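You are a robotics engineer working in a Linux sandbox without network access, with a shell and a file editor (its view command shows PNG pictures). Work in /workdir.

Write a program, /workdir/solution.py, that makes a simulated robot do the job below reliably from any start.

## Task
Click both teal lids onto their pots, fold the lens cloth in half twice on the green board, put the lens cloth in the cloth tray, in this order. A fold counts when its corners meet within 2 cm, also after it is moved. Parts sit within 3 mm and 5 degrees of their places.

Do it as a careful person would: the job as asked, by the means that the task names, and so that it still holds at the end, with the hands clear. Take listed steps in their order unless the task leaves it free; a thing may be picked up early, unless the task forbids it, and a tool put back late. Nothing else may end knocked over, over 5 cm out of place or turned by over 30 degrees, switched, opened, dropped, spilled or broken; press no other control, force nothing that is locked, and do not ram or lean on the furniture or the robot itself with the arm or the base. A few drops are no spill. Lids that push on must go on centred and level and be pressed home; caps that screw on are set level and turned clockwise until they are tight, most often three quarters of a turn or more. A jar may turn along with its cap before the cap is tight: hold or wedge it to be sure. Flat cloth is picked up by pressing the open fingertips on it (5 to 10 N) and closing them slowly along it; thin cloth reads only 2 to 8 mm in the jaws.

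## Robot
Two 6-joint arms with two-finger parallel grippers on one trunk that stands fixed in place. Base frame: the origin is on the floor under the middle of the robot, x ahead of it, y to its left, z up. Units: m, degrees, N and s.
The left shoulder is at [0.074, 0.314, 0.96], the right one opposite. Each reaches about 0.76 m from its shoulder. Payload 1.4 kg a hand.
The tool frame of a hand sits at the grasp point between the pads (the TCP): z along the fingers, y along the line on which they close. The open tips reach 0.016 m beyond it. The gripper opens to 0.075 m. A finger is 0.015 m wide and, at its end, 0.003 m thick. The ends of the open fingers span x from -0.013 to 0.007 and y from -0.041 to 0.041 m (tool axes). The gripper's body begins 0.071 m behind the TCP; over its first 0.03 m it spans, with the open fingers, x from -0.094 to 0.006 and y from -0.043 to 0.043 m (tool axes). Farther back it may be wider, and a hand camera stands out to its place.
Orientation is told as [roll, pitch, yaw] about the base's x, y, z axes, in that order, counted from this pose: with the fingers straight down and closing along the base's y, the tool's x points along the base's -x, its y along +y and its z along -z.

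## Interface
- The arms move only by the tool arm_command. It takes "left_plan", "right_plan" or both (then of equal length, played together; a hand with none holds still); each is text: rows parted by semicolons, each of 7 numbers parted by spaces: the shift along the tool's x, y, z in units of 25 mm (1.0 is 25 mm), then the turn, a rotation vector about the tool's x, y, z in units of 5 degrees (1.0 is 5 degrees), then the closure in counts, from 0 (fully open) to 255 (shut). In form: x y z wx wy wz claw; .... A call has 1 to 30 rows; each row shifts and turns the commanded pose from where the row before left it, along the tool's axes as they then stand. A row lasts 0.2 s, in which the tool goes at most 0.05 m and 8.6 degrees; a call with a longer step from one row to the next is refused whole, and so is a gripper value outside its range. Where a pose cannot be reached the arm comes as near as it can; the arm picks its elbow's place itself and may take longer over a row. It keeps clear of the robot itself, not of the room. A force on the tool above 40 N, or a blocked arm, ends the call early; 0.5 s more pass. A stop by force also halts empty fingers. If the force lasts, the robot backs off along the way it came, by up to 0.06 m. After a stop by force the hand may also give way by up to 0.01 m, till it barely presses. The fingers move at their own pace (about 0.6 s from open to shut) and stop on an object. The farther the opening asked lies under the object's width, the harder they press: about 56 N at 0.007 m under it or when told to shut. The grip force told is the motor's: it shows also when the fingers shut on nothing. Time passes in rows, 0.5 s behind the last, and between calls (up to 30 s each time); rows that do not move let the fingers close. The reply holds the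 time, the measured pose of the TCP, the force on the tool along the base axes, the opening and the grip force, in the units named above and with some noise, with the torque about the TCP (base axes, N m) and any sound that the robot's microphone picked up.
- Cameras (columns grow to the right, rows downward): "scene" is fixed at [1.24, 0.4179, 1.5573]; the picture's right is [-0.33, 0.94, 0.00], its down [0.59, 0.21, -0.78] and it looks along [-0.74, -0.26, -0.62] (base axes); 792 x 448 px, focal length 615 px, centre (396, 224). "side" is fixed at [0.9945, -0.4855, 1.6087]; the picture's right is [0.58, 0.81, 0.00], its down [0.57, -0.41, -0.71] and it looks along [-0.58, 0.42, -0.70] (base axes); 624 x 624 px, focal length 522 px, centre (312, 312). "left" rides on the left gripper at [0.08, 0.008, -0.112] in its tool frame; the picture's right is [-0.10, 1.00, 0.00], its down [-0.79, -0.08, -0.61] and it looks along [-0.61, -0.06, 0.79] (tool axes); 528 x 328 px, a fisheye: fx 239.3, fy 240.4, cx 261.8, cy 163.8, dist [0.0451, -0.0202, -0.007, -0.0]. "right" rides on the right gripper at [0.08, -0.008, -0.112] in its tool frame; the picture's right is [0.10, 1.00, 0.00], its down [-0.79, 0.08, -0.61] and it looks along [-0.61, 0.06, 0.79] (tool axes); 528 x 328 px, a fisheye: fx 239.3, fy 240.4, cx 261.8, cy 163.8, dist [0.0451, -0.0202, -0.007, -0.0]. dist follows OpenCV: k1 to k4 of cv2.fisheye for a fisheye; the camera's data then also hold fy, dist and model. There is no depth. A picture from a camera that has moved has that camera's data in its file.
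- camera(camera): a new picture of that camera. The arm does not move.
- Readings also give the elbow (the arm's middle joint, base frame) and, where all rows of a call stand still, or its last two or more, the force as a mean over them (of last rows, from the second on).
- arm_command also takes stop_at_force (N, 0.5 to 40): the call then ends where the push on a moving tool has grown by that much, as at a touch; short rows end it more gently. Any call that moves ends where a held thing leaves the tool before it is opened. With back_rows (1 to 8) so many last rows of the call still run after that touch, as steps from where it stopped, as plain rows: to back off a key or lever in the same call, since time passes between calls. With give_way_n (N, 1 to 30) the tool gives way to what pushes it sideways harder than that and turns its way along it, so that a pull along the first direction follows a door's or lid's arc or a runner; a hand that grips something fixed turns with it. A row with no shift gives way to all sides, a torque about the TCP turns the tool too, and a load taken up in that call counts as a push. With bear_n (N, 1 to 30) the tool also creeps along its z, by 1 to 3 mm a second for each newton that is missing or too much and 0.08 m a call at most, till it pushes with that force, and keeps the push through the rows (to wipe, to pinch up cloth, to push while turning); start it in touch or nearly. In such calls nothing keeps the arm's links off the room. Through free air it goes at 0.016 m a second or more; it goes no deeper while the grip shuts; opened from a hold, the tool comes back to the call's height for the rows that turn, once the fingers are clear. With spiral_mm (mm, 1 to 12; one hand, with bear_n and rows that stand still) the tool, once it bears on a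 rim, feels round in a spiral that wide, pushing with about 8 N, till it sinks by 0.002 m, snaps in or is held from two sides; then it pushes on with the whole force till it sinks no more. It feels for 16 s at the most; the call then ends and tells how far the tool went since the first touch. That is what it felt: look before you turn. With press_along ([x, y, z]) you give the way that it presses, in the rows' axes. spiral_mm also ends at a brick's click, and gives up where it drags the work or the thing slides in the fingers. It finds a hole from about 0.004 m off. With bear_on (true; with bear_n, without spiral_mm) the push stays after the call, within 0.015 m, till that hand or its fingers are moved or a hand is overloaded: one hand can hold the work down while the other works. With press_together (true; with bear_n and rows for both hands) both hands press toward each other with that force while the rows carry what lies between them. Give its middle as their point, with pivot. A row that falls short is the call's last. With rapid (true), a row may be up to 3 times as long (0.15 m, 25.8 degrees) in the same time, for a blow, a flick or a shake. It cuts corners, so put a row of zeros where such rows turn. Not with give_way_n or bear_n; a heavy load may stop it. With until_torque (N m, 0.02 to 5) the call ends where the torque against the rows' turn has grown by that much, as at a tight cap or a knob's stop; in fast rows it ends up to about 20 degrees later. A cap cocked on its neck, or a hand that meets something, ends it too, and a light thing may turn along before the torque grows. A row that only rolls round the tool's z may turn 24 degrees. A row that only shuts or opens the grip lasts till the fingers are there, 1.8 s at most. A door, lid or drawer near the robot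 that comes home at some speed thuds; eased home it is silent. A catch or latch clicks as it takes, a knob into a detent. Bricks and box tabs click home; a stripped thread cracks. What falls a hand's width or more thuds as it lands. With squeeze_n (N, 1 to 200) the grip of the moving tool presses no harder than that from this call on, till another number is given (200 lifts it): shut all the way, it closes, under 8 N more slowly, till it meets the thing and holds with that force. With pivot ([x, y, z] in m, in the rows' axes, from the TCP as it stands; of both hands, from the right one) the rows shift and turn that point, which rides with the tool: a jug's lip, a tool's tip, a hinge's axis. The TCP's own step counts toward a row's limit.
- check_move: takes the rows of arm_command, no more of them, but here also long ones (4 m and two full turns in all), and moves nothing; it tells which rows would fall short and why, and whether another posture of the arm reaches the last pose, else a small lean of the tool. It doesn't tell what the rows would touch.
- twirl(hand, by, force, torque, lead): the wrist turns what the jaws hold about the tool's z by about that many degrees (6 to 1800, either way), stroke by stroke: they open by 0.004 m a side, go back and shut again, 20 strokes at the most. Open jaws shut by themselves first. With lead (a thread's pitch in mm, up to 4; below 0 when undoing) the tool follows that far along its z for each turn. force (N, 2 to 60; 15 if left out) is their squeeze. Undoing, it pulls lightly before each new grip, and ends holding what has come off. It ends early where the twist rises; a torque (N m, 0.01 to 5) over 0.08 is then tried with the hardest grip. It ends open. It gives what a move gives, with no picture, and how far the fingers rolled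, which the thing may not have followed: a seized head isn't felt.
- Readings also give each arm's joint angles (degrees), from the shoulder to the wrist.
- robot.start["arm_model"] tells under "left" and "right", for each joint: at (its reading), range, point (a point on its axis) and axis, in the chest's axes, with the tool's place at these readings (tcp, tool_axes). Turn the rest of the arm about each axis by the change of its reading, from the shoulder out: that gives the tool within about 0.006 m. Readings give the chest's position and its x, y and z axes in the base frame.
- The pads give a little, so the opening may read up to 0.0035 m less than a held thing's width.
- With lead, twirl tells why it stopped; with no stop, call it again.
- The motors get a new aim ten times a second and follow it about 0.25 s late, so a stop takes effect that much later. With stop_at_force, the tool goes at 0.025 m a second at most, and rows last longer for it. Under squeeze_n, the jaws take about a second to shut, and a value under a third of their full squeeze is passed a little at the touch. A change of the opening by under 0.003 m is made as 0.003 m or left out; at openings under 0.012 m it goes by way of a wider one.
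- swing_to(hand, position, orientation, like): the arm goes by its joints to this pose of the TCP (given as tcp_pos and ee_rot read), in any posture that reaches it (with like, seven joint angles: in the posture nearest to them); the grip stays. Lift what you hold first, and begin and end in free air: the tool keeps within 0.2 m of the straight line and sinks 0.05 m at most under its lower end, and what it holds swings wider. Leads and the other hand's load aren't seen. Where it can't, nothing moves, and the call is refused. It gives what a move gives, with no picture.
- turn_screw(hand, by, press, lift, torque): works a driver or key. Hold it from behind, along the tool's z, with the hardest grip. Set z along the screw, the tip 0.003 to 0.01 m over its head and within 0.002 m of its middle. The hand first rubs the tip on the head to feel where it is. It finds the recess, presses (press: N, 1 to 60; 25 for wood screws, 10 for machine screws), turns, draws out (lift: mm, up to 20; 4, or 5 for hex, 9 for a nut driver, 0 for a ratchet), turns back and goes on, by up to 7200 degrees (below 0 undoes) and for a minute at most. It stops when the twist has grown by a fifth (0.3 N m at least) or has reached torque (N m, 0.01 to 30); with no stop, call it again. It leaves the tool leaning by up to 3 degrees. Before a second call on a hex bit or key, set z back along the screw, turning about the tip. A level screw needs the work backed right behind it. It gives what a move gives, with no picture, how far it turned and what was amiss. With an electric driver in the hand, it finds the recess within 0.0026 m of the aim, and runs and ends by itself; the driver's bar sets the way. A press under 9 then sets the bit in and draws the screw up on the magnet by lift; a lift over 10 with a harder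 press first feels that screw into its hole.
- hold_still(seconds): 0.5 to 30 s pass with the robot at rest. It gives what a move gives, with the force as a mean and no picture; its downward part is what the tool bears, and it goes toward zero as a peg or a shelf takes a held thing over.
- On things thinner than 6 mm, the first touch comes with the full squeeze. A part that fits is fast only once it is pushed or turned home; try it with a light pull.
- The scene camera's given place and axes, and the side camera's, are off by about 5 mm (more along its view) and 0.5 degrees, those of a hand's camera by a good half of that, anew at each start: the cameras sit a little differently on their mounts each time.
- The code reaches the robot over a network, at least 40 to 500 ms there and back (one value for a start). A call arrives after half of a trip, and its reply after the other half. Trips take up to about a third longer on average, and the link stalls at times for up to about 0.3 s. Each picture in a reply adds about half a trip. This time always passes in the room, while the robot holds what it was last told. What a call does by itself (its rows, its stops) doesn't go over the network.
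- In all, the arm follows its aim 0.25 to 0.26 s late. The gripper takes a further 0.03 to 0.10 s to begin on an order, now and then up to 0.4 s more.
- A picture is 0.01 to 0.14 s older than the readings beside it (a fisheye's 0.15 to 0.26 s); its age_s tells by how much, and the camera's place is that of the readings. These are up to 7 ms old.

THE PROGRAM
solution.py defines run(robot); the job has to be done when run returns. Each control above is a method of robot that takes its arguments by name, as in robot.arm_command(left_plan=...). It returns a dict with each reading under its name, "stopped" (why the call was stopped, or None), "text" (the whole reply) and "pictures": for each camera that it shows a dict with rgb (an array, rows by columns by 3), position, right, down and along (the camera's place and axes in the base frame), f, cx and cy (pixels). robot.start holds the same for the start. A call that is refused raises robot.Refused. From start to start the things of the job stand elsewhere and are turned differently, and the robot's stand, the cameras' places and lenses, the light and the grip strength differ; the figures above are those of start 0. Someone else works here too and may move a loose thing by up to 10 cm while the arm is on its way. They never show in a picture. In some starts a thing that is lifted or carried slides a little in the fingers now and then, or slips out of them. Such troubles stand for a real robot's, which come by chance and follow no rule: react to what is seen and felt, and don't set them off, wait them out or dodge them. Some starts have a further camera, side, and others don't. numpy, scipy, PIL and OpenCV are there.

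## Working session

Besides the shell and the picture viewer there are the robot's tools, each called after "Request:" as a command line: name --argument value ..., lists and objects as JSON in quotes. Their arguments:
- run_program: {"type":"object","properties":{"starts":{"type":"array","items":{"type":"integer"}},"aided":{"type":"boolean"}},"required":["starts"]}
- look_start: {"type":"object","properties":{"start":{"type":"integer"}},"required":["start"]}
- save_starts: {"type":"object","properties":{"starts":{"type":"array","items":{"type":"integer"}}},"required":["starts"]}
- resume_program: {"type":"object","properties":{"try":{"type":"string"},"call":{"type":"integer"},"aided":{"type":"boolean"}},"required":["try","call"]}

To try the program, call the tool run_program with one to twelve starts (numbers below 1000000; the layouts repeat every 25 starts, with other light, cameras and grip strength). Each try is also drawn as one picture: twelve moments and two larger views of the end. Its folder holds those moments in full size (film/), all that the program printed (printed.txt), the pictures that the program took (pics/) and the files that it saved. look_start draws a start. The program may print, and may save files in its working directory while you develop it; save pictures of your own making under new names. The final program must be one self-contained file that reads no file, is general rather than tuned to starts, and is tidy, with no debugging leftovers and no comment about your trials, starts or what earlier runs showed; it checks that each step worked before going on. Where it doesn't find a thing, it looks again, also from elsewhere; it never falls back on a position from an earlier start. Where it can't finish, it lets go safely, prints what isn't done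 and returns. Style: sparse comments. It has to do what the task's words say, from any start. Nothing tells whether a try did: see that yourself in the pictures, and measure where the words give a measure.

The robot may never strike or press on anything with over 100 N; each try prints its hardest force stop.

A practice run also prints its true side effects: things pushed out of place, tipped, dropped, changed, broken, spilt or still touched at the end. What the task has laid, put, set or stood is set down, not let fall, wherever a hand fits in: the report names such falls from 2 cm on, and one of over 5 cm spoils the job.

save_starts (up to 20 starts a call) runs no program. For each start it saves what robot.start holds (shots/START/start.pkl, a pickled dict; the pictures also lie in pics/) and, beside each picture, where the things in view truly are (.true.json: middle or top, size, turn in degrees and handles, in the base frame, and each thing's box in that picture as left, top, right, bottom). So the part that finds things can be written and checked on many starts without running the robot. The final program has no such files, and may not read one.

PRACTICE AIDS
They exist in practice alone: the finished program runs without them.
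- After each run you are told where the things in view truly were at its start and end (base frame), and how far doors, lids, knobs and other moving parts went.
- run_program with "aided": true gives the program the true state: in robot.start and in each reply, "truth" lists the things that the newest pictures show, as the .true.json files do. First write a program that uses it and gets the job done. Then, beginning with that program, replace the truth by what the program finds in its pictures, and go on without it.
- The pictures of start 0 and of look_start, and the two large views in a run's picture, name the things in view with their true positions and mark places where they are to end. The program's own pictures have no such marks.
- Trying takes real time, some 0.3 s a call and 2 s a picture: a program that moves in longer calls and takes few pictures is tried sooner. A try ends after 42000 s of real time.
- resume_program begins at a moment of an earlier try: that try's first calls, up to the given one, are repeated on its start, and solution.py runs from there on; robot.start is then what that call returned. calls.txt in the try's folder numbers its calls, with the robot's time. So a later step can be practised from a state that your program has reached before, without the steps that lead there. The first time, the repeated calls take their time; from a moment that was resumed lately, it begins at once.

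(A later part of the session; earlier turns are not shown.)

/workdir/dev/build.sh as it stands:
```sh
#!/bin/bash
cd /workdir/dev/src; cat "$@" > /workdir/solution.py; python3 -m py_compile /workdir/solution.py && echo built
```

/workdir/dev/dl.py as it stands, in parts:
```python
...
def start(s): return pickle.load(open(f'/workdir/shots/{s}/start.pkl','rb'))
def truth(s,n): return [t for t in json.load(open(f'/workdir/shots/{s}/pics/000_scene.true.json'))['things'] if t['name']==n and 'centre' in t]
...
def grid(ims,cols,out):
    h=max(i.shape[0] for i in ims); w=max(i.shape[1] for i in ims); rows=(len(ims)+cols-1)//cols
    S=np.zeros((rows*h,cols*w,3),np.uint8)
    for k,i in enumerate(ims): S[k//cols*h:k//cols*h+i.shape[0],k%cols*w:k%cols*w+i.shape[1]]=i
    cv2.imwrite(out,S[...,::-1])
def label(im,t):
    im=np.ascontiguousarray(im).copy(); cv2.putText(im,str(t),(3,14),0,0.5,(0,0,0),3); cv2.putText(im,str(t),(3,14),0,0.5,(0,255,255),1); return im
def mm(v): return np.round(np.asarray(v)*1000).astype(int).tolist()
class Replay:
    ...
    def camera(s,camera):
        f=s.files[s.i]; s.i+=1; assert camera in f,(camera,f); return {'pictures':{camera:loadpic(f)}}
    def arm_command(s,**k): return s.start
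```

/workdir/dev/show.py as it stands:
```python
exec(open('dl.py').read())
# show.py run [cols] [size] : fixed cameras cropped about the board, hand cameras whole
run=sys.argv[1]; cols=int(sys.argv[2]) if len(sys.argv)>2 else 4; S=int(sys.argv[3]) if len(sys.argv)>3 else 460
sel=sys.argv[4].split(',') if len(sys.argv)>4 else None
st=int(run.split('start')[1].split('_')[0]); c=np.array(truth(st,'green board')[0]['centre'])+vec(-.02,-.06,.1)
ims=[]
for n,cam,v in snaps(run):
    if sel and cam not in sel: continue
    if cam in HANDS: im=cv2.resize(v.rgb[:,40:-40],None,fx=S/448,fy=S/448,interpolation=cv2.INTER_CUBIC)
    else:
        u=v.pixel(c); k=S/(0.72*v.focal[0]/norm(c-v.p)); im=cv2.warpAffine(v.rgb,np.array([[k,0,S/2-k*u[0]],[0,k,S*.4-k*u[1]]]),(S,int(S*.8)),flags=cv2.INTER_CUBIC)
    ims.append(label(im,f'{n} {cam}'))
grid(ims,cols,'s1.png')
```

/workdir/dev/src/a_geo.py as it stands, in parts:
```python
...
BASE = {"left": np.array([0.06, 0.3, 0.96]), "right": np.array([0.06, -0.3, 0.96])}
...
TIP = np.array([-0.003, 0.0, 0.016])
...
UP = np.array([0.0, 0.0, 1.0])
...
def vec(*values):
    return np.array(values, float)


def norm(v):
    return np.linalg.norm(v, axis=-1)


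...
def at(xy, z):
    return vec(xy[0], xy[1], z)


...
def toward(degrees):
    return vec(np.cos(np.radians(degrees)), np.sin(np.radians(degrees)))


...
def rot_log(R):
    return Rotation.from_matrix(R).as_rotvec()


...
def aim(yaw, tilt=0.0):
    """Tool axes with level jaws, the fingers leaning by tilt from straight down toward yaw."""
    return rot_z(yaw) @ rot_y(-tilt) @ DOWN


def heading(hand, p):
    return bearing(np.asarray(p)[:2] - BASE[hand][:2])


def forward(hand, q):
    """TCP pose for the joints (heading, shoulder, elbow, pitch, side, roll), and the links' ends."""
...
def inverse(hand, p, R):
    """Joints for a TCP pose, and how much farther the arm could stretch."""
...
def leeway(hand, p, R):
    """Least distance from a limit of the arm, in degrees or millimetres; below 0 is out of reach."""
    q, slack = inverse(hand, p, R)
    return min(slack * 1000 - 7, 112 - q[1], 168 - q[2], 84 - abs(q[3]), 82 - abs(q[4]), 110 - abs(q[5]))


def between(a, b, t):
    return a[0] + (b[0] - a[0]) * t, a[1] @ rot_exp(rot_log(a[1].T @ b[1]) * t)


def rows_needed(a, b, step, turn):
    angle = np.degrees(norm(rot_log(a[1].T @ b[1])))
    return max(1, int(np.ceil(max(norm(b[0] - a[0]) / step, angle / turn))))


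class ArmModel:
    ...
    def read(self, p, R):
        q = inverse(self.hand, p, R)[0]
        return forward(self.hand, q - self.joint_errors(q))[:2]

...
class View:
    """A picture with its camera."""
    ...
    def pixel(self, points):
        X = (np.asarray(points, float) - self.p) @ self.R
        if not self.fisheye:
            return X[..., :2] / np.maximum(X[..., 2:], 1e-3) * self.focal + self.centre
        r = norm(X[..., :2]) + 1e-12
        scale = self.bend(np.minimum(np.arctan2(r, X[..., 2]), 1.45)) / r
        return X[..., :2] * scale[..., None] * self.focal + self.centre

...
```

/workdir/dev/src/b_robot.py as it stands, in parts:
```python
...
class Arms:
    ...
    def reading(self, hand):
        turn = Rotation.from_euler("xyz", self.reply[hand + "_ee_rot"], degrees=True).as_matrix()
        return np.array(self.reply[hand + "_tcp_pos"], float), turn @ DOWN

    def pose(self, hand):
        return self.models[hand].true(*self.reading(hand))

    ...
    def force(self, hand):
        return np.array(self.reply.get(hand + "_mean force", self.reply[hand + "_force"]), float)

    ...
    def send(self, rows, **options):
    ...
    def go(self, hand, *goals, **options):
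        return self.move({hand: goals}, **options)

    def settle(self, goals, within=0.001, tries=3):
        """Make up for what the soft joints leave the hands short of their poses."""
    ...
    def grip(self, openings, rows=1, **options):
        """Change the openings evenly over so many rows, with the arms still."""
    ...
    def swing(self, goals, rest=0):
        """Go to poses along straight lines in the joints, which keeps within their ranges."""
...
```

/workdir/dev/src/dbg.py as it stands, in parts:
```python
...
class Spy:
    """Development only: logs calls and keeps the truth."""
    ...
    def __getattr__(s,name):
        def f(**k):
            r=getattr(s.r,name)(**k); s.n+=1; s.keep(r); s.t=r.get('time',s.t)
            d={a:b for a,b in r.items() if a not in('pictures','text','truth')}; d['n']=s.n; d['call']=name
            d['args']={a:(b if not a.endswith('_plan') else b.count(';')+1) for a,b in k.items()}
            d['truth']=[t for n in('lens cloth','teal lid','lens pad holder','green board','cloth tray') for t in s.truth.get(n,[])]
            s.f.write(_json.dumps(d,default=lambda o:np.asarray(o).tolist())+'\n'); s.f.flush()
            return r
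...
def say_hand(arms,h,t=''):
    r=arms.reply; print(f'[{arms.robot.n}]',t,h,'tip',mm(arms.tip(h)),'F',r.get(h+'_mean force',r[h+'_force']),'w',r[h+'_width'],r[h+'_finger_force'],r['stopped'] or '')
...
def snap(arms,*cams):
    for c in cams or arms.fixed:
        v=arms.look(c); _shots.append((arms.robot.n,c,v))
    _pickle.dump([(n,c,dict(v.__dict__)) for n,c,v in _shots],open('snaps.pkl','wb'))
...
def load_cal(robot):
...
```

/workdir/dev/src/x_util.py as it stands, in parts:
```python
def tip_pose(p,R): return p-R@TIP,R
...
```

```bash
cd /workdir/dev; cat > t5.py <<'E'
exec(open('dl.py').read())
ims=[]
for s in range(0,24,2):
    st=start(s); h=truth(s,'lens pad holder')[0]; c=np.array(h['centre'])
    for cam in('scene','side'):
        v=View(st['pictures'][cam]); u=v.pixel(c); S=260; k=S/(0.26*v.focal[0]/norm(c-v.p))
        ims.append(label(cv2.warpAffine(v.rgb,np.array([[k,0,S/2-k*u[0]],[0,k,S*.4-k*u[1]]]),(S,int(S*.8)),flags=cv2.INTER_CUBIC),f'{s} {cam}'))
grid(ims,6,'s1.png')
for s in range(25):
    h=truth(s,'lens pad holder')[0]; L=truth(s,'teal lid')
    c=np.array(h['centre'][:2]); P=[c+toward(h['yaw'])*.04*k for k in(-1,1)]
    print(s,h['size'],mm(c),h['yaw'],'r',[round(norm(p-BASE['left'][:2]),3) for p in P],[mm(l['centre'][:2]) for l in L],[l['size'][0] for l in L], round(min(norm(np.array(l['centre'][:2])-p) for l in L for p in P),3), round(norm(np.subtract(L[0]['centre'],L[-1]['centre'])),3))
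E
python3 t5.py
```

```text
0 [0.14, 0.06, 0.048] [554, 279] -89.0 r [np.float64(0.494), np.float64(0.498)] [[434, 369], [454, 281]] [0.052, 0.052] 0.106 0.09
1 [0.14, 0.06, 0.048] [570, 207] -174.0 r [np.float64(0.557), np.float64(0.48)] [[435, 271], [438, 196]] [0.052, 0.052] 0.092 0.075
2 [0.14, 0.06, 0.048] [572, 310] 7.0 r [np.float64(0.472), np.float64(0.552)] [[448, 355], [429, 282]] [0.052, 0.052] 0.098 0.075
3 [0.14, 0.06, 0.048] [497, 203] -100.0 r [np.float64(0.448), np.float64(0.451)] [[386, 254], [368, 176]] [0.052, 0.052] 0.119 0.08
4 [0.14, 0.06, 0.048] [509, 213] 112.0 r [np.float64(0.48), np.float64(0.437)] [[382, 276], [393, 153]] [0.052, 0.052] 0.115 0.123
5 [0.14, 0.06, 0.048] [480, 220] -97.0 r [np.float64(0.427), np.float64(0.432)] [[392, 256], [376, 174]] [0.052, 0.052] 0.093 0.084
6 [0.14, 0.06, 0.048] [564, 164] -130.0 r [np.float64(0.54), np.float64(0.506)] [[439, 204], [420, 111]] [0.052, 0.052] 0.12 0.095
7 [0.14, 0.06, 0.048] [591, 160] -89.0 r [np.float64(0.54), np.float64(0.561)] [[484, 226], [505, 114]] [0.052, 0.052] 0.087 0.114
8 [0.14, 0.06, 0.048] [548, 194] -89.0 r [np.float64(0.492), np.float64(0.51)] [[439, 269], [451, 156]] [0.052, 0.052] 0.098 0.114
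9 [0.14, 0.06, 0.048] [547, 153] -90.0 r [np.float64(0.499), np.float64(0.522)] [[418, 221], [462, 141]] [0.052, 0.052] 0.089 0.091
10 [0.14, 0.06, 0.048] [533, 321] -93.0 r [np.float64(0.479), np.float64(0.471)] [[433, 363], [431, 280]] [0.052, 0.052] 0.1 0.083
11 [0.14, 0.06, 0.048] [573, 148] 27.0 r [np.float64(0.507), np.float64(0.565)] [[443, 152], [450, 78]] [0.052, 0.052] 0.097 0.074
12 [0.14, 0.06, 0.048] [552, 231] -78.0 r [np.float64(0.485), np.float64(0.512)] [[455, 271], [425, 176]] [0.052, 0.052] 0.089 0.1
13 [0.14, 0.06, 0.048] [567, 143] -164.0 r [np.float64(0.565), np.float64(0.498)] [[437, 227], [419, 128]] [0.052, 0.052] 0.11 0.101
14 [0.14, 0.06, 0.048] [504, 243] -92.0 r [np.float64(0.446), np.float64(0.453)] [[428, 288], [390, 185]] [0.052, 0.052] 0.078 0.11
15 [0.14, 0.06, 0.048] [625, 175] -124.0 r [np.float64(0.595), np.float64(0.565)] [[493, 210], [496, 124]] [0.052, 0.052] 0.108 0.086
16 [0.14, 0.06, 0.048] [506, 173] 57.0 r [np.float64(0.454), np.float64(0.477)] [[371, 213], [397, 137]] [0.052, 0.052] 0.087 0.08
17 [0.14, 0.06, 0.048] [617, 142] 6.0 r [np.float64(0.542), np.float64(0.616)] [[499, 180], [469, 89]] [0.052, 0.052] 0.089 0.096
18 [0.14, 0.06, 0.048] [531, 255] -88.0 r [np.float64(0.47), np.float64(0.48)] [[419, 338], [438, 245]] [0.052, 0.052] 0.099 0.095
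19 [0.14, 0.06, 0.048] [496, 174] -95.0 r [np.float64(0.448), np.float64(0.463)] [[415, 212], [392, 139]] [0.052, 0.052] 0.085 0.077
20 [0.14, 0.06, 0.048] [555, 238] -90.0 r [np.float64(0.495), np.float64(0.505)] [[425, 248], [451, 178]] [0.052, 0.052] 0.106 0.075
21 [0.14, 0.06, 0.048] [592, 104] -84.0 r [np.float64(0.55), np.float64(0.586)] [[480, 151], [494, 71]] [0.052, 0.052] 0.102 0.081
22 [0.14, 0.06, 0.048] [568, 178] 111.0 r [np.float64(0.546), np.float64(0.501)] [[454, 222], [419, 134]] [0.052, 0.052] 0.1 0.095
23 [0.14, 0.06, 0.048] [493, 167] -91.0 r [np.float64(0.444), np.float64(0.466)] [[407, 211], [380, 118]] [0.052, 0.052] 0.087 0.097
24 [0.14, 0.06, 0.048] [570, 94] 37.0 r [np.float64(0.531), np.float64(0.572)] [[449, 153], [442, 64]] [0.052, 0.052] 0.096 0.089
```

View /workdir/dev/s1.png

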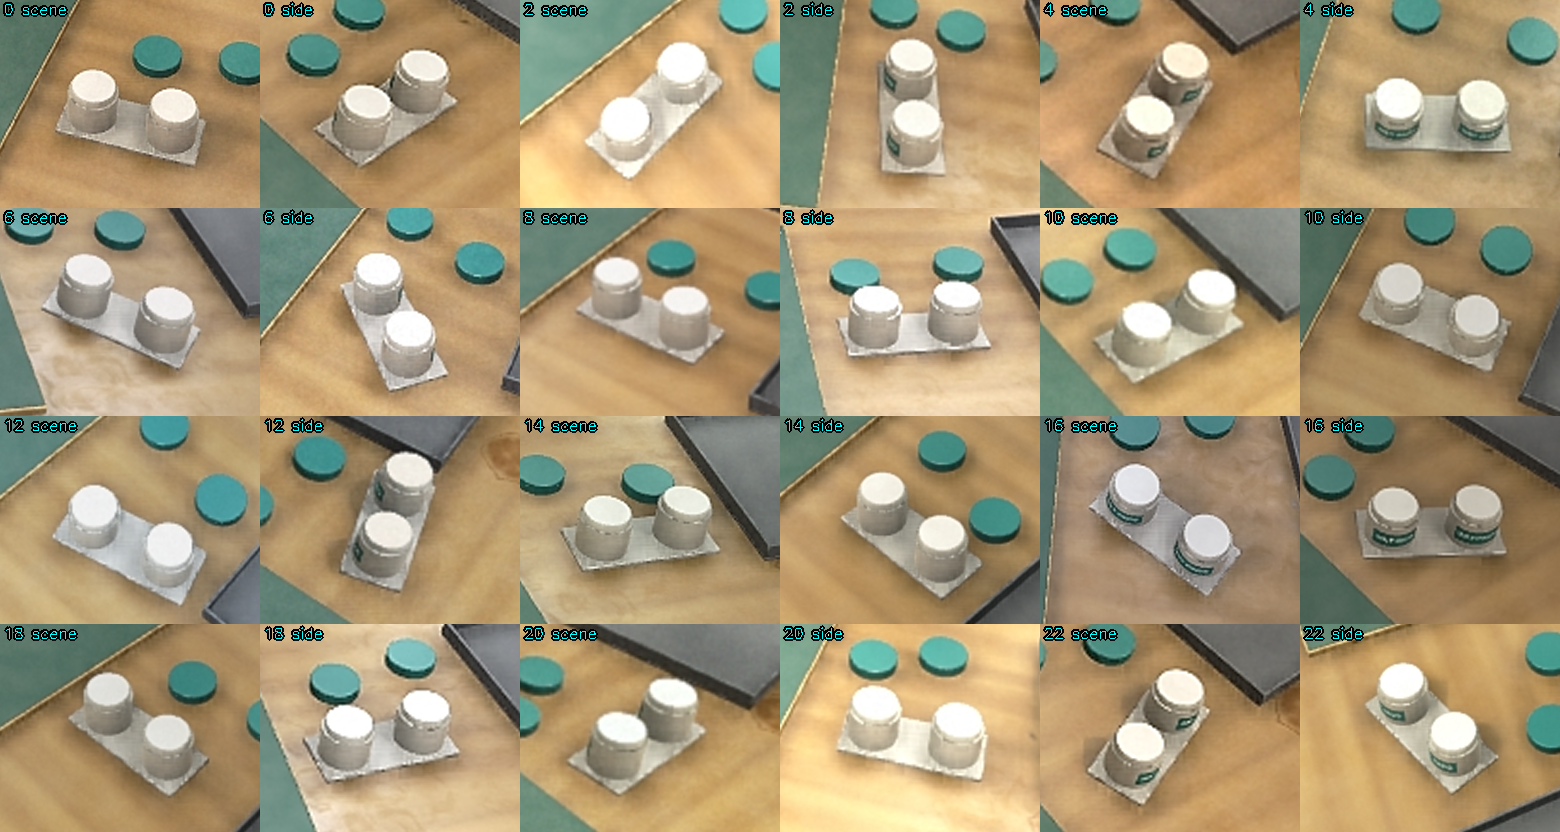

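```bash
cd /workdir/dev; cat > src/e_l.py <<'E'
def run(robot):
    spy=Spy(robot); arms,board=load_cal(spy); h='left'; snap(arms,'scene')
    H=spy.truth['lens pad holder'][0]; lids=[np.array(l['centre'][:2]) for l in spy.truth['teal lid']]
    c=np.array(H['centre'][:2]); pots=sorted([c+toward(H['yaw'])*.038*k for k in(-1,1)],key=lambda p:-norm(p-BASE[h][:2]))
    for lid,pot in zip(lids,pots):
        tilt=next(t for t in range(0,40,5) if min(leeway(h,*tip_pose(at(pot,z),aim(heading(h,pot),t))) for z in(.785,.85))>3)
        Rp=aim(heading(h,pot),tilt); Rl=aim(heading(h,lid),tilt); print('tilt',tilt)
        G=vec(-.003,0,.011)
        arms.swing({h:(at(pot,.86)-Rp@G,Rp,.075)},rest=2); snap(arms,h)
        arms.swing({h:(at(lid,.83)-Rl@G,Rl,.075)},rest=2); snap(arms,h)
        arms.go(h,(at(lid,.762)-Rl@G,Rl),rest=1,step=.025); arms.settle({h:(at(lid,.7575)-Rl@G,Rl)}); say_hand(arms,h,'at lid'); snap(arms,h)
        arms.grip({h:0.0},1,squeeze_n=25); say_hand(arms,h,'shut'); snap(arms,h)
        arms.go(h,(at(lid,.84)-Rl@G,Rl),(at(pot,.84)-Rp@G,Rp),rest=2); snap(arms,h)
        arms.go(h,(at(pot,.815)-Rp@G,Rp),rest=1); arms.settle({h:(at(pot,.812)-Rp@G,Rp)}); snap(arms,h,'scene'); say_hand(arms,h,'over'); print(spy.truth['teal lid'])
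        still=np.zeros(3); along=(Rp.T@-UP).tolist()
        arms.send({h:[(still,still,0.0)]*10},bear_n=25,press_along=along,spiral_mm=6); say_hand(arms,h,'pressed'); print(arms.reply['text']); snap(arms,h,'scene')
        arms.asked[h]=arms.reading(h); arms.grip({h:.075}); arms.go(h,(at(pot,.86)-Rp@G,Rp),rest=1); snap(arms,h,'scene'); print(spy.truth['teal lid'])
E
./build.sh a_geo.py b_robot.py dbg.py x_util.py e_l.py
```

```text
built
```

Request:
resume_program --try "005_start17" --call 29 --aided true

```text
start 17: the program ran to its end; ended at 136 s after 51 calls; force stops 0; side effects: none; picture: runs/011_start17/film.png
truly, at the start (base frame, m): lens pad holder middle [0.617, 0.142, 0.774], turned 6.0 degrees; teal lid middle [0.499, 0.18, 0.756], turned -89.0 degrees; teal lid middle [0.469, 0.089, 0.756], turned -84.0 degrees; lens cloth middle [0.556, -0.477, 0.769], its own corners [[0.655, -0.427, 0.755], [0.643, -0.528, 0.751], [0.567, -0.592, 0.78], [0.479, -0.406, 0.751]], 30% lying open; green board top [0.567, -0.198, 0.762], turned -96.0 degrees; cloth tray top [0.539, 0.358, 0.754], turned -86.0 degrees; cloth tray middle [0.539, 0.358, 0.76], turned -86.0 degrees; green board middle [0.567, -0.198, 0.756], turned -96.0 degrees
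truly, at the end (base frame, m): lens pad holder middle [0.618, 0.141, 0.774], turned 6.0 degrees; teal lid middle [0.658, 0.145, 0.798], turned -90.0 degrees; teal lid middle [0.579, 0.137, 0.798], turned -74.0 degrees; lens cloth middle [0.556, -0.477, 0.769], its own corners [[0.655, -0.427, 0.755], [0.643, -0.528, 0.751], [0.567, -0.592, 0.78], [0.479, -0.406, 0.751]], 30% lying open; green board top [0.567, -0.198, 0.762], turned -96.0 degrees; cloth tray top [0.539, 0.358, 0.754], turned -86.0 degrees; cloth tray middle [0.539, 0.358, 0.76], turned -86.0 degrees; green board middle [0.567, -0.198, 0.756], turned -96.0 degrees; memory chip middle [0.704, 0.494, 0.757], turned -90.0 degrees; chip tray middle [0.72, 0.52, 0.753], turned -90.0 degrees; memory chip middle [0.736, 0.52, 0.757], turned -90.0 degrees; microchip middle [0.704, 0.546, 0.757], turned -90.0 degrees
-0.1, 0.0, -0.3]
right_mean force: [0.32, -0.07, 0.24]
right_moment: [0.0, 0.04, -0.04]
right_width: 0.075
right_finger_force: 0.0
right_joint angles: [-25.3, -21.7, 0.0, 117.4, 58.0, 89.9, -0.5]
right_elbow: [-0.01, -0.2669, 1.205]
left joints allow a turn about the tool's z of: [120.0, -120.0]
the left tool went since the first touch: [0.0022, 0.0, -0.0005]
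chest position: [-0.0005, -0.0001, 0.96]
chest axes: [[1.0, 0.0, 0.0004], [0.0, 1.0, 0.0], [-0.0004, 0.0, 1.0]]
[{'name': 'teal lid', 'centre': [0.658, 0.145, 0.798], 'size': [0.052, 0.052, 0.013], 'yaw': -90.0, 'tilt': 0, 'foot_top_z': [0.791, 0.804]}, {'name': 'teal lid', 'centre': [0.469, 0.089, 0.756], 'size': [0.052, 0.052, 0.013], 'yaw': -84.0, 'tilt': 0, 'foot_top_z': [0.75, 0.763]}]
tilt 20
[35] at lid left tip [471, 88, 757] F [-3.0, 0.7, 6.2] w 0.0745 0.0 
[37] shut left tip [473, 88, 757] F [-1.74, 0.51, 5.87] w 0.051 24.9 
[44] over left tip [581, 137, 808] F [0.6, -0.3, 1.1] w 0.051 24.8 
[{'name': 'teal lid', 'centre': [0.658, 0.145, 0.798], 'size': [0.052, 0.052, 0.013], 'yaw': -90.0, 'tilt': 0, 'foot_top_z': [0.791, 0.804]}, {'name': 'teal lid', 'centre': [0.579, 0.139, 0.806], 'size': [0.052, 0.052, 0.013], 'yaw': -73.0, 'tilt': 1, 'foot_top_z': [0.799, 0.813]}]
[45] pressed left tip [581, 135, 797] F [-3.7, 0.11, 8.03] w 0.051 24.9 
time: 130.9
left_tcp_pos: [0.5735, 0.1408, 0.8067]
left_ee_rot: [-1.7, -18.4, -18.2]
left_force: [-4.6, 1.6, 9.2]
left_mean force: [-3.7, 0.11, 8.03]
left_moment: [-0.04, -0.12, -0.02]
left_width: 0.051
left_finger_force: 24.9
left_joint angles: [16.7, 62.4, 0.0, 49.1, 50.2, 87.8, -1.5]
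left_elbow: [0.3032, 0.2269, 1.082]
right_tcp_pos: [0.2763, -0.402, 1.0054]
right_ee_rot: [-0.1, -26.3, -24.7]
right_force: [0.5, 0.1, -0.1]
right_mean force: [0.25, -0.01, 0.15]
right_moment: [0.0, -0.01, 0.03]
right_width: 0.075
right_finger_force: 0.0
right_joint angles: [-25.3, -21.8, 0.0, 117.5, 57.9, 89.8, -0.5]
right_elbow: [-0.01, -0.2669, 1.205]
left joints allow a turn about the tool's z of: [120.0, -120.0]
the left tool went since the first touch: [0.0008, -0.0003, -0.0001]
chest position: [-0.0004, -0.0001, 0.96]
chest axes: [[1.0, 0.0, 0.0003], [0.0, 1.0, 0.0], [-0.0003, 0.0, 1.0]]
[{'name': 'teal lid', 'centre': [0.658, 0.145, 0.798], 'size': [0.052, 0.052, 0.013], 'yaw': -90.0, 'tilt': 0, 'foot_top_z': [0.791, 0.804]}, {'name': 'teal lid', 'centre': [0.579, 0.137, 0.798], 'size': [0.052, 0.052, 0.013], 'yaw': -74.0, 'tilt': 0, 'foot_top_z': [0.791, 0.804]}]
```

```bash
cd /workdir/dev; grep -v "^left_\|^right_\|^chest\|^\[{" ../runs/011_start17/printed.txt | cut -c1-300; python3 -c "
import json
for l in open('../runs/011_start17/log.jsonl'):
    d=json.loads(l)
    if 'bear_n' in d['args']: print(d['time'],list(d.keys()))
"; python3 show.py 011_start17 5 380
```

```text
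tilt 35
[9] at lid left tip [503, 179, 758] F [-4.1, 2.5, 10.2] w 0.075 0.1 
[11] shut left tip [505, 178, 759] F [-3.59, 1.34, 7.07] w 0.0505 22.1 
[20] over left tip [659, 145, 806] F [-0.4, -0.8, -0.4] w 0.0505 22.6 
[21] pressed left tip [663, 145, 798] F [-3.79, 0.71, 7.56] w 0.0505 21.3 
time: 89.9
left joints allow a turn about the tool's z of: [120.0, -120.0]
the left tool went since the first touch: [0.0022, 0.0, -0.0005]
tilt 20
[35] at lid left tip [471, 88, 757] F [-3.0, 0.7, 6.2] w 0.0745 0.0 
[37] shut left tip [473, 88, 757] F [-1.74, 0.51, 5.87] w 0.051 24.9 
[44] over left tip [581, 137, 808] F [0.6, -0.3, 1.1] w 0.051 24.8 
[45] pressed left tip [581, 135, 797] F [-3.7, 0.11, 8.03] w 0.051 24.9 
time: 130.9
left joints allow a turn about the tool's z of: [120.0, -120.0]
the left tool went since the first touch: [0.0008, -0.0003, -0.0001]
89.9 ['stopped', 'time', 'left_tcp_pos', 'left_ee_rot', 'left_force', 'left_mean force', 'left_moment', 'left_width', 'left_finger_force', 'left_joint angles', 'left_elbow', 'right_tcp_pos', 'right_ee_rot', 'right_force', 'right_mean force', 'right_moment', 'right_width', 'right_finger_force', 'right_joint angles', 'right_elbow', "left joints allow a turn about the tool's z of", 'the left tool went since the first touch', 'chest position', 'chest axes', 'n', 'call', 'args', 'truth']
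130.9 ['stopped', 'time', 'left_tcp_pos', 'left_ee_rot', 'left_force', 'left_mean force', 'left_moment', 'left_width', 'left_finger_force', 'left_joint angles', 'left_elbow', 'right_tcp_pos', 'right_ee_rot', 'right_force', 'right_mean force', 'right_moment', 'right_width', 'right_finger_force', 'right_joint angles', 'right_elbow', "left joints allow a turn about the tool's z of", 'the left tool went since the first touch', 'chest position', 'chest axes', 'n', 'call', 'args', 'truth']
```

View /workdir/dev/s1.png

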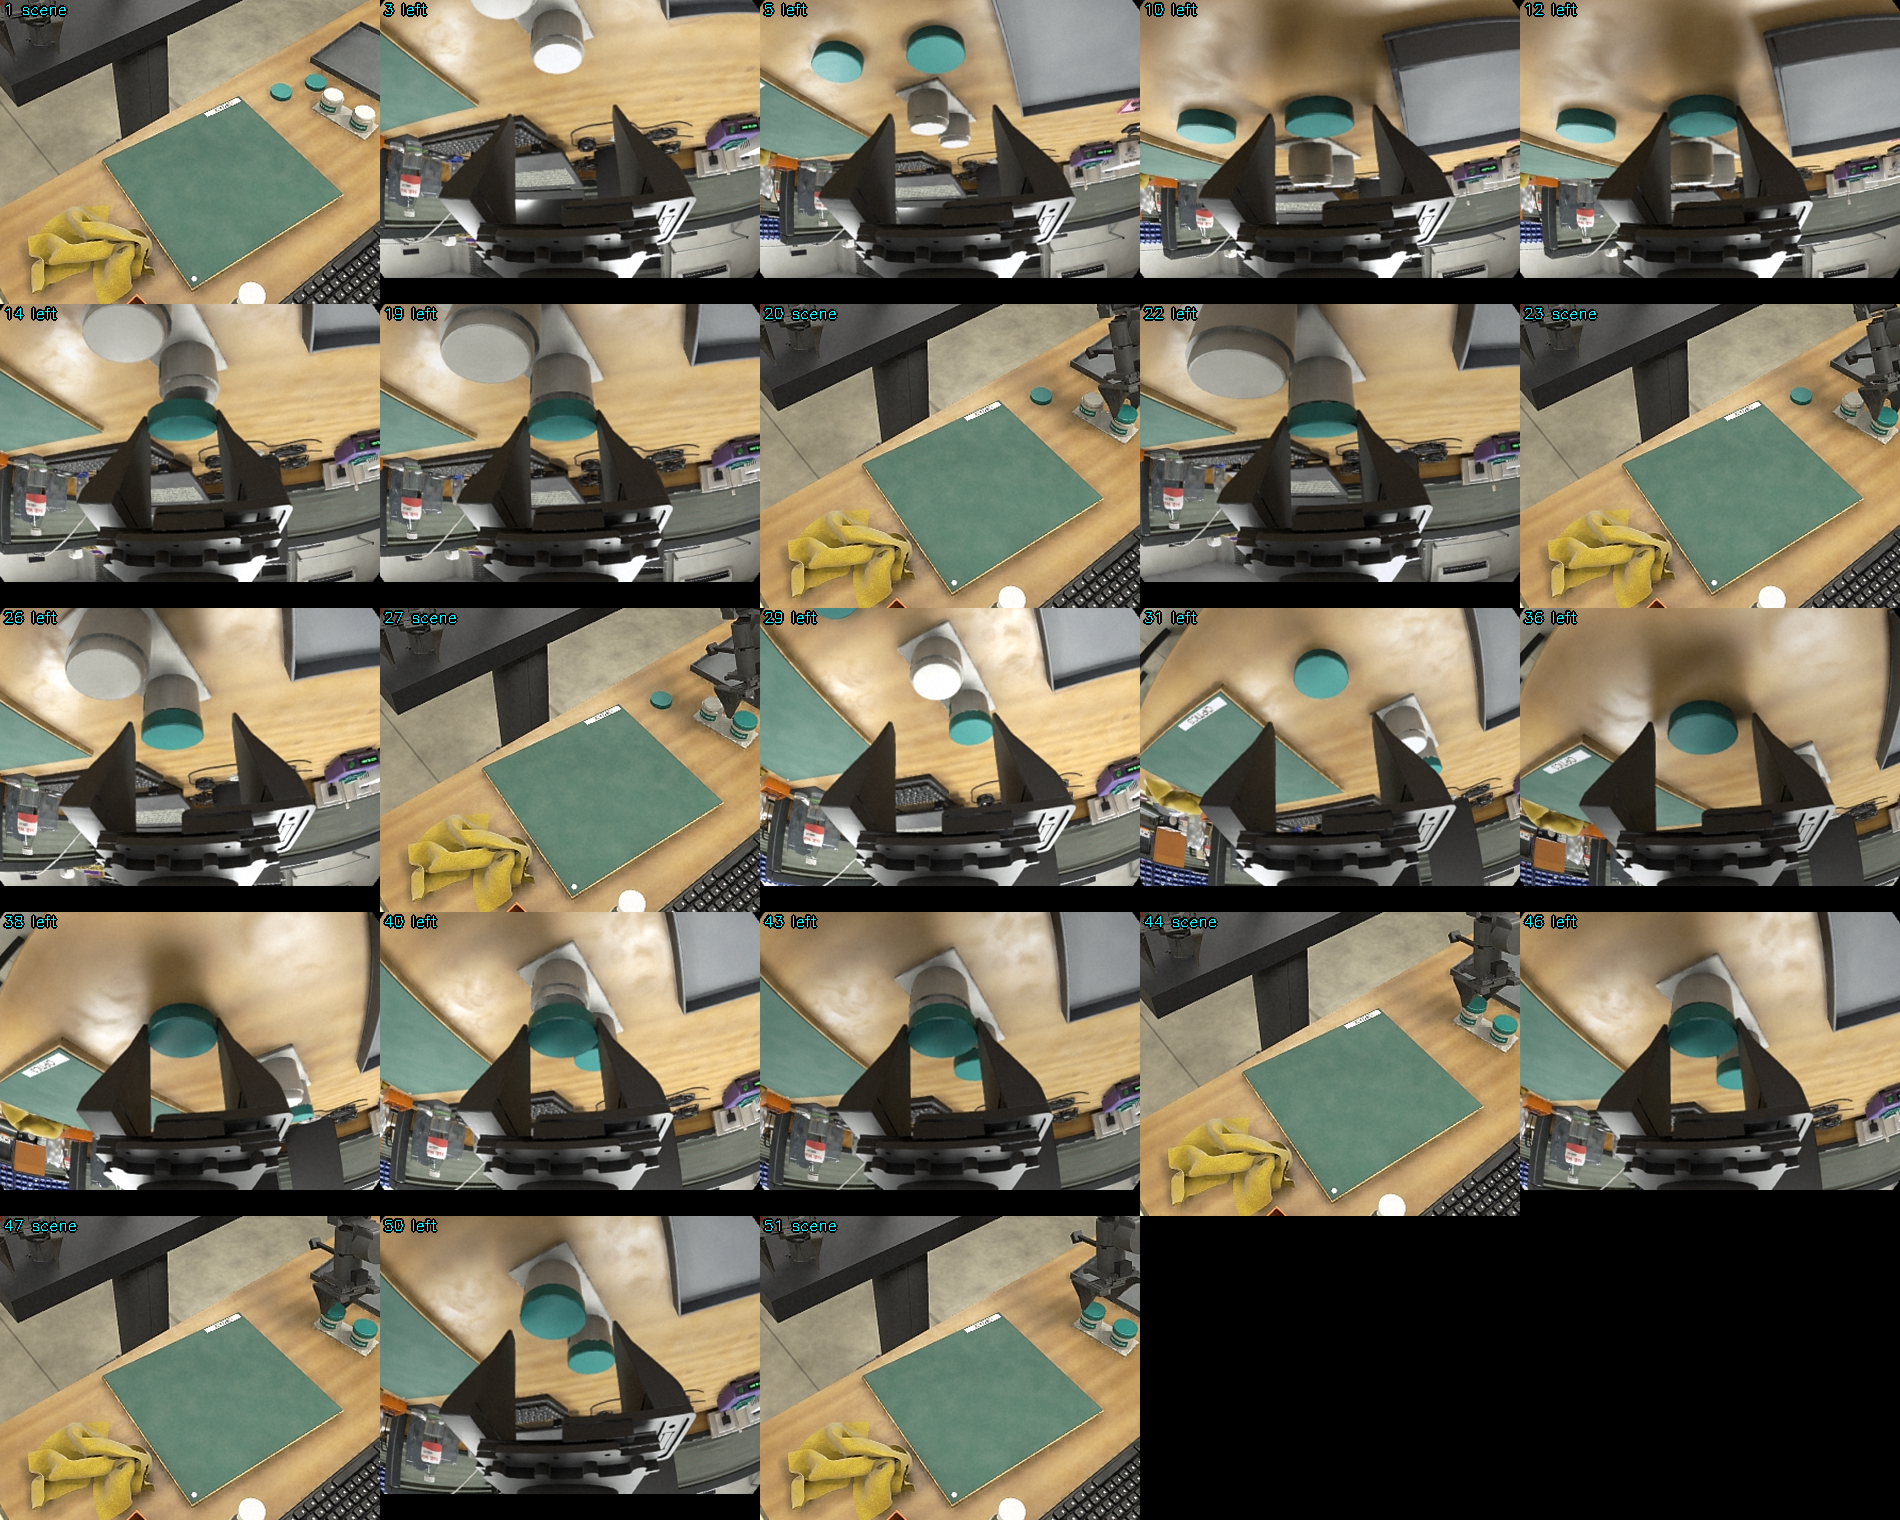

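```bash
cd /workdir/dev; sed -n '46,52p' ../runs/011_start17/calls.txt | cut -c1-150; cat > src/e_l2.py <<'E'
def run(robot):
    spy=Spy(robot); arms,board=load_cal(spy); h='left'
    R=arms.pose(h)[1]; still=np.zeros(3); along=(R.T@-UP).tolist()
    for f in(12,20,30):
        arms.send({h:[(still,still,0.0)]*12},bear_n=f,press_along=along); say_hand(arms,h,'pressed'); print({k:v for k,v in arms.reply.items() if 'left' not in k and 'right' not in k and k not in('text','truth','pictures') and 'chest' not in k})
        snap(arms,h); print([(l['centre'],l['tilt'],l['foot_top_z']) for l in spy.truth['teal lid']])
E
./build.sh a_geo.py b_robot.py dbg.py x_util.py e_l2.py
```

```text
46 69.1 s arm_command
47 70.2 s arm_command
48 70.5 s camera
49 71.0 s camera
50 89.9 s arm_command
51 90.2 s camera
52 90.8 s camera
built
```

Request:
resume_program --try "011_start17" --call 49 --aided true

```text
start 17: the program ran to its end; ended at 83 s after 6 calls; force stops 0; side effects: optics lid0 is still touched; picture: runs/012_start17/film.png
truly, at the start (base frame, m): lens pad holder middle [0.617, 0.142, 0.774], turned 6.0 degrees; teal lid middle [0.499, 0.18, 0.756], turned -89.0 degrees; teal lid middle [0.469, 0.089, 0.756], turned -84.0 degrees; lens cloth middle [0.556, -0.477, 0.769], its own corners [[0.655, -0.427, 0.755], [0.643, -0.528, 0.751], [0.567, -0.592, 0.78], [0.479, -0.406, 0.751]], 30% lying open; green board top [0.567, -0.198, 0.762], turned -96.0 degrees; cloth tray top [0.539, 0.358, 0.754], turned -86.0 degrees; cloth tray middle [0.539, 0.358, 0.76], turned -86.0 degrees; green board middle [0.567, -0.198, 0.756], turned -96.0 degrees
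truly, at the end (base frame, m): lens pad holder middle [0.682, 0.125, 0.774], turned 9.0 degrees; teal lid middle [0.722, 0.132, 0.797], turned -92.0 degrees; teal lid middle [0.469, 0.089, 0.756], turned -84.0 degrees; lens cloth middle [0.556, -0.477, 0.769], its own corners [[0.655, -0.427, 0.755], [0.643, -0.528, 0.751], [0.567, -0.592, 0.78], [0.479, -0.406, 0.751]], 30% lying open; green board top [0.567, -0.198, 0.762], turned -96.0 degrees; cloth tray top [0.539, 0.358, 0.754], turned -86.0 degrees; cloth tray middle [0.539, 0.358, 0.76], turned -86.0 degrees; cordless keyboard middle [0.895, -0.175, 0.764], turned -92.0 degrees; memory chip middle [0.704, 0.494, 0.757], turned -90.0 degrees; green board middle [0.567, -0.198, 0.756], turned -96.0 degrees; black data lead middle [1.07, 0.201, 0.753]; tied cable bundle middle [1.075, 0.18, 0.756], turned -80.0 degrees; tied cable bundle middle [1.085, 0.075, 0.762], turned -20.0 degrees; chip tray middle [0.72, 0.52, 0.753], turned -90.0 degrees; memory chip middle [0.736, 0.52, 0.757], turned -90.0 degrees; tied cable bundle middle [1.085, 0.29, 0.76], turned -90.0 degrees
[1] pressed left tip [660, 145, 800] F [-2.06, 0.28, 6.73] w 0.05 25.0 
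{'stopped': None, 'time': 74.8}
[([0.657, 0.146, 0.798], 2, [0.79, 0.805]), ([0.469, 0.089, 0.756], 0, [0.75, 0.763])]
[3] pressed left tip [674, 142, 796] F [-8.64, 1.26, 13.2] w 0.0503 25.5 
{'stopped': None, 'time': 78.5, 'heard': 'snap'}
[([0.671, 0.143, 0.797], 0, [0.79, 0.803]), ([0.469, 0.089, 0.756], 0, [0.75, 0.763])]
[5] pressed left tip [727, 129, 789] F [-11.91, 2.6, 17.75] w 0.0505 26.4 
{'stopped': None, 'time': 82.2}
[([0.722, 0.132, 0.797], 0, [0.79, 0.803]), ([0.469, 0.089, 0.756], 0, [0.75, 0.763])]
```

```bash
cd /workdir/dev; python3 -c "
import json
for r in('011_start17','012_start17'):
  for l in open(f'../runs/{r}/log.jsonl'):
    d=json.loads(l)
    if 'left_tcp_pos' in d and (r[2]=='2' or 16<d['n']<23): print(d['n'],d['args'],d['left_tcp_pos'],d['left_ee_rot'],d['left_joint angles'],d['left_force'],d['left_moment'])
"
```

```text
17 {'left_plan': 1} [0.6477, 0.1522, 0.8127] [-0.3, -34.8, -15.4] [13.9, 63.6, 0.0, 49.9, 31.8, 88.9, -1.3] [0.9, -0.3, 0.3] [-0.03, -0.02, 0.01]
18 {'left_plan': 1} [0.6477, 0.1521, 0.8128] [-0.3, -34.8, -15.4] [13.9, 63.6, 0.0, 49.8, 31.8, 88.8, -1.3] [-0.4, -0.8, -0.4] [-0.03, -0.02, -0.03]
21 {'left_plan': 10, 'bear_n': 25, 'press_along': [0.573576436351046, 0.0, 0.8191520442889918], 'spiral_mm': 6} [0.6515, 0.1527, 0.8037] [-1.6, -39.0, -15.1] [13.4, 60.9, 0.0, 59.0, 21.2, 87.3, -1.4] [-8.7, 1.8, 11.3] [-0.09, -0.16, -0.03]
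1 {'left_plan': 12, 'bear_n': 12, 'press_along': [0.5751239734576518, 0.0011911002203540185, 0.8180653986293195]} [0.6485, 0.1525, 0.8067] [-0.2, -35.7, -15.3] [13.8, 63.1, 0.0, 52.6, 28.6, 88.9, -1.2] [-3.2, 0.7, 9.0] [0.1, 0.03, 0.0]
3 {'left_plan': 12, 'bear_n': 20, 'press_along': [0.5751239734576518, 0.0011911002203540185, 0.8180653986293195]} [0.6623, 0.1488, 0.8017] [0.2, -39.5, -15.5] [14.0, 64.0, 0.0, 53.6, 22.9, 89.2, -1.2] [-10.6, 2.2, 15.2] [0.17, -0.02, 0.03]
5 {'left_plan': 12, 'bear_n': 30, 'press_along': [0.5751239734576518, 0.0011911002203540185, 0.8180653986293195]} [0.7134, 0.1373, 0.7929] [1.1, -52.2, -16.1] [13.9, 70.6, 0.0, 50.0, 7.2, 89.4, -1.3] [-11.0, 2.3, 18.3] [0.01, -0.2, 0.03]
```

```bash
cd /workdir/dev; cat > src/e_l2.py <<'E'
STIFFNESS=vec(80,80,80,10,10,10)
def jac(hand,q):
    p,R=forward(hand,q)[:2]; J=[]
    for d in np.eye(6):
        P,Q=forward(hand,q+d*.01)[:2]; J.append(np.r_[P-p,rot_log(Q@R.T)]/np.radians(.01))
    return np.array(J)
def run(robot):
    np.set_printoptions(suppress=True,precision=2,linewidth=200)
    spy=Spy(robot); arms,board=load_cal(spy); h='left'
    p,R=arms.reading(h); now=(p,R); p=p-vec(0,0,.008); q=inverse(h,p,R)[0]; J=jac(h,q)
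    for f in(0,4,8,14,20,26,32,20,8,0):
        F=vec(0,0,f); W=np.r_[F,np.cross(R@TIP,F)]
        qc=q-np.degrees(J@W/STIFFNESS); goal=forward(h,qc)[:2]; n=rows_needed(now,goal,.012,4); rows=[]
        for i in range(1,n+1):
            a,b=between(now,goal,(i-1)/n),between(now,goal,i/n); rows.append((a[1].T@(b[0]-a[0]),rot_log(a[1].T@b[1]),0.0))
        now=goal; arms.send({h:rows+[(np.zeros(3),np.zeros(3),0.0)]*3})
        P,Q=arms.reading(h); qm=inverse(h,P,Q)[0]; Wm=np.r_[arms.force(h),arms.reply[h+'_moment']]
        print(f,'d',np.round((P-p)*1000,1),'F',arms.force(h),'defl',qm-qc,'tau',jac(h,qm)@Wm,arms.reply.get('heard',''),arms.reply['stopped'] or '')
    snap(arms,h); print([(l['centre'],l['tilt'],l['foot_top_z']) for l in spy.truth['teal lid']])
E
./build.sh a_geo.py b_robot.py dbg.py x_util.py e_l2.py
```

```text
built
```

Request:
resume_program --try "011_start17" --call 49 --aided true

```text
start 17: the program ran to its end; ended at 96 s after 11 calls; force stops 0; side effects: optics lid0 is still touched; picture: runs/013_start17/film.png
truly, at the start (base frame, m): lens pad holder middle [0.617, 0.142, 0.774], turned 6.0 degrees; teal lid middle [0.499, 0.18, 0.756], turned -89.0 degrees; teal lid middle [0.469, 0.089, 0.756], turned -84.0 degrees; lens cloth middle [0.556, -0.477, 0.769], its own corners [[0.655, -0.427, 0.755], [0.643, -0.528, 0.751], [0.567, -0.592, 0.78], [0.479, -0.406, 0.751]], 30% lying open; green board top [0.567, -0.198, 0.762], turned -96.0 degrees; cloth tray top [0.539, 0.358, 0.754], turned -86.0 degrees; cloth tray middle [0.539, 0.358, 0.76], turned -86.0 degrees; green board middle [0.567, -0.198, 0.756], turned -96.0 degrees
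truly, at the end (base frame, m): lens pad holder middle [0.664, 0.13, 0.965], turned 10.0 degrees; teal lid middle [0.685, 0.139, 1.005], turned -95.0 degrees; teal lid middle [0.469, 0.089, 0.756], turned -84.0 degrees; lens cloth middle [0.556, -0.477, 0.769], its own corners [[0.655, -0.427, 0.755], [0.643, -0.528, 0.751], [0.567, -0.592, 0.78], [0.479, -0.406, 0.751]], 30% lying open; green board top [0.567, -0.198, 0.762], turned -96.0 degrees; cloth tray top [0.539, 0.358, 0.754], turned -86.0 degrees; cloth tray middle [0.539, 0.358, 0.76], turned -86.0 degrees; memory chip middle [0.704, 0.494, 0.757], turned -90.0 degrees; green board middle [0.567, -0.198, 0.756], turned -96.0 degrees
0 d [ 0.6 -0.1  5.4] F [ 0.52 -0.29  0.28] defl [ 0.01 -0.52 -0.1   0.33 -0.01  0.  ] tau [-0.1  -0.21 -0.22 -0.12 -0.01  0.01]  
4 d [-0.7  0.6  2.8] F [ 1.3  -0.29  4.79] defl [ 0.02 -2.31 -0.46 -2.65 -0.02  0.1 ] tau [ 0.01 -2.99 -2.03 -0.78  0.02  0.03]  
8 d [-1.7  1.1  1.4] F [-0.09 -0.06  6.67] defl [ 0.05 -3.81 -1.74 -4.8  -0.06  0.12] tau [-0.06 -3.85 -2.27 -0.62  0.02  0.04]  
14 d [-4.   1.2 -1.7] F [ 1.15 -0.48 13.38] defl [-0.02 -6.33 -2.86 -8.65 -0.03  0.15] tau [-0.11 -8.08 -5.07 -1.7   0.03  0.04]  
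20 d [-6.4  1.8 -6.4] F [ 1.34 -1.01 18.04] defl [ -0.06  -8.79  -3.71 -12.83   0.03   0.12] tau [ -0.38 -10.93  -6.85  -2.32  -0.07   0.  ] snap 
26 d [ -8.1   2.3 -10.3] F [ 0.04 -0.52 23.83] defl [ -0.09 -10.94  -5.4  -16.39   0.09   0.1 ] tau [ -0.31 -14.12  -8.49  -2.62  -0.     0.06]  
32 d [ 1.  -1.2 -0.3] F [ 0.79 -0.83 27.87] defl [ -0.16 -14.88  -5.25 -23.89  -0.12   0.15] tau [ -0.36 -16.45 -10.05  -3.14  -0.09  -0.01]  stopped in row 7 (left hand): the arm was blocked; the commanded pose is now the measured one
20 d [11.4 -2.3 46.4] F [ 0.93 -0.3  -2.32] defl [ -0.04 -18.37   7.92 -26.49   0.03   0.29] tau [-0.03  1.27  0.62  0.12  0.02  0.01]  
8 d [ 27.   -7.1 135.9] F [ 0.89  0.05 -1.98] defl [ -0.13 -24.26  20.25 -32.26   0.21   0.22] tau [0.2  1.22 0.7  0.26 0.08 0.02]  
0 d [ 27.7  -7.7 200.8] F [ 2.38 -0.76 -1.77] defl [ -0.1  -28.1   27.78 -35.62   0.05   0.25] tau [-0.12  1.21  0.4   0.08 -0.03  0.03]  
[([0.685, 0.139, 1.005], 34, [0.982, 1.028]), ([0.469, 0.089, 0.756], 0, [0.75, 0.763])]
```

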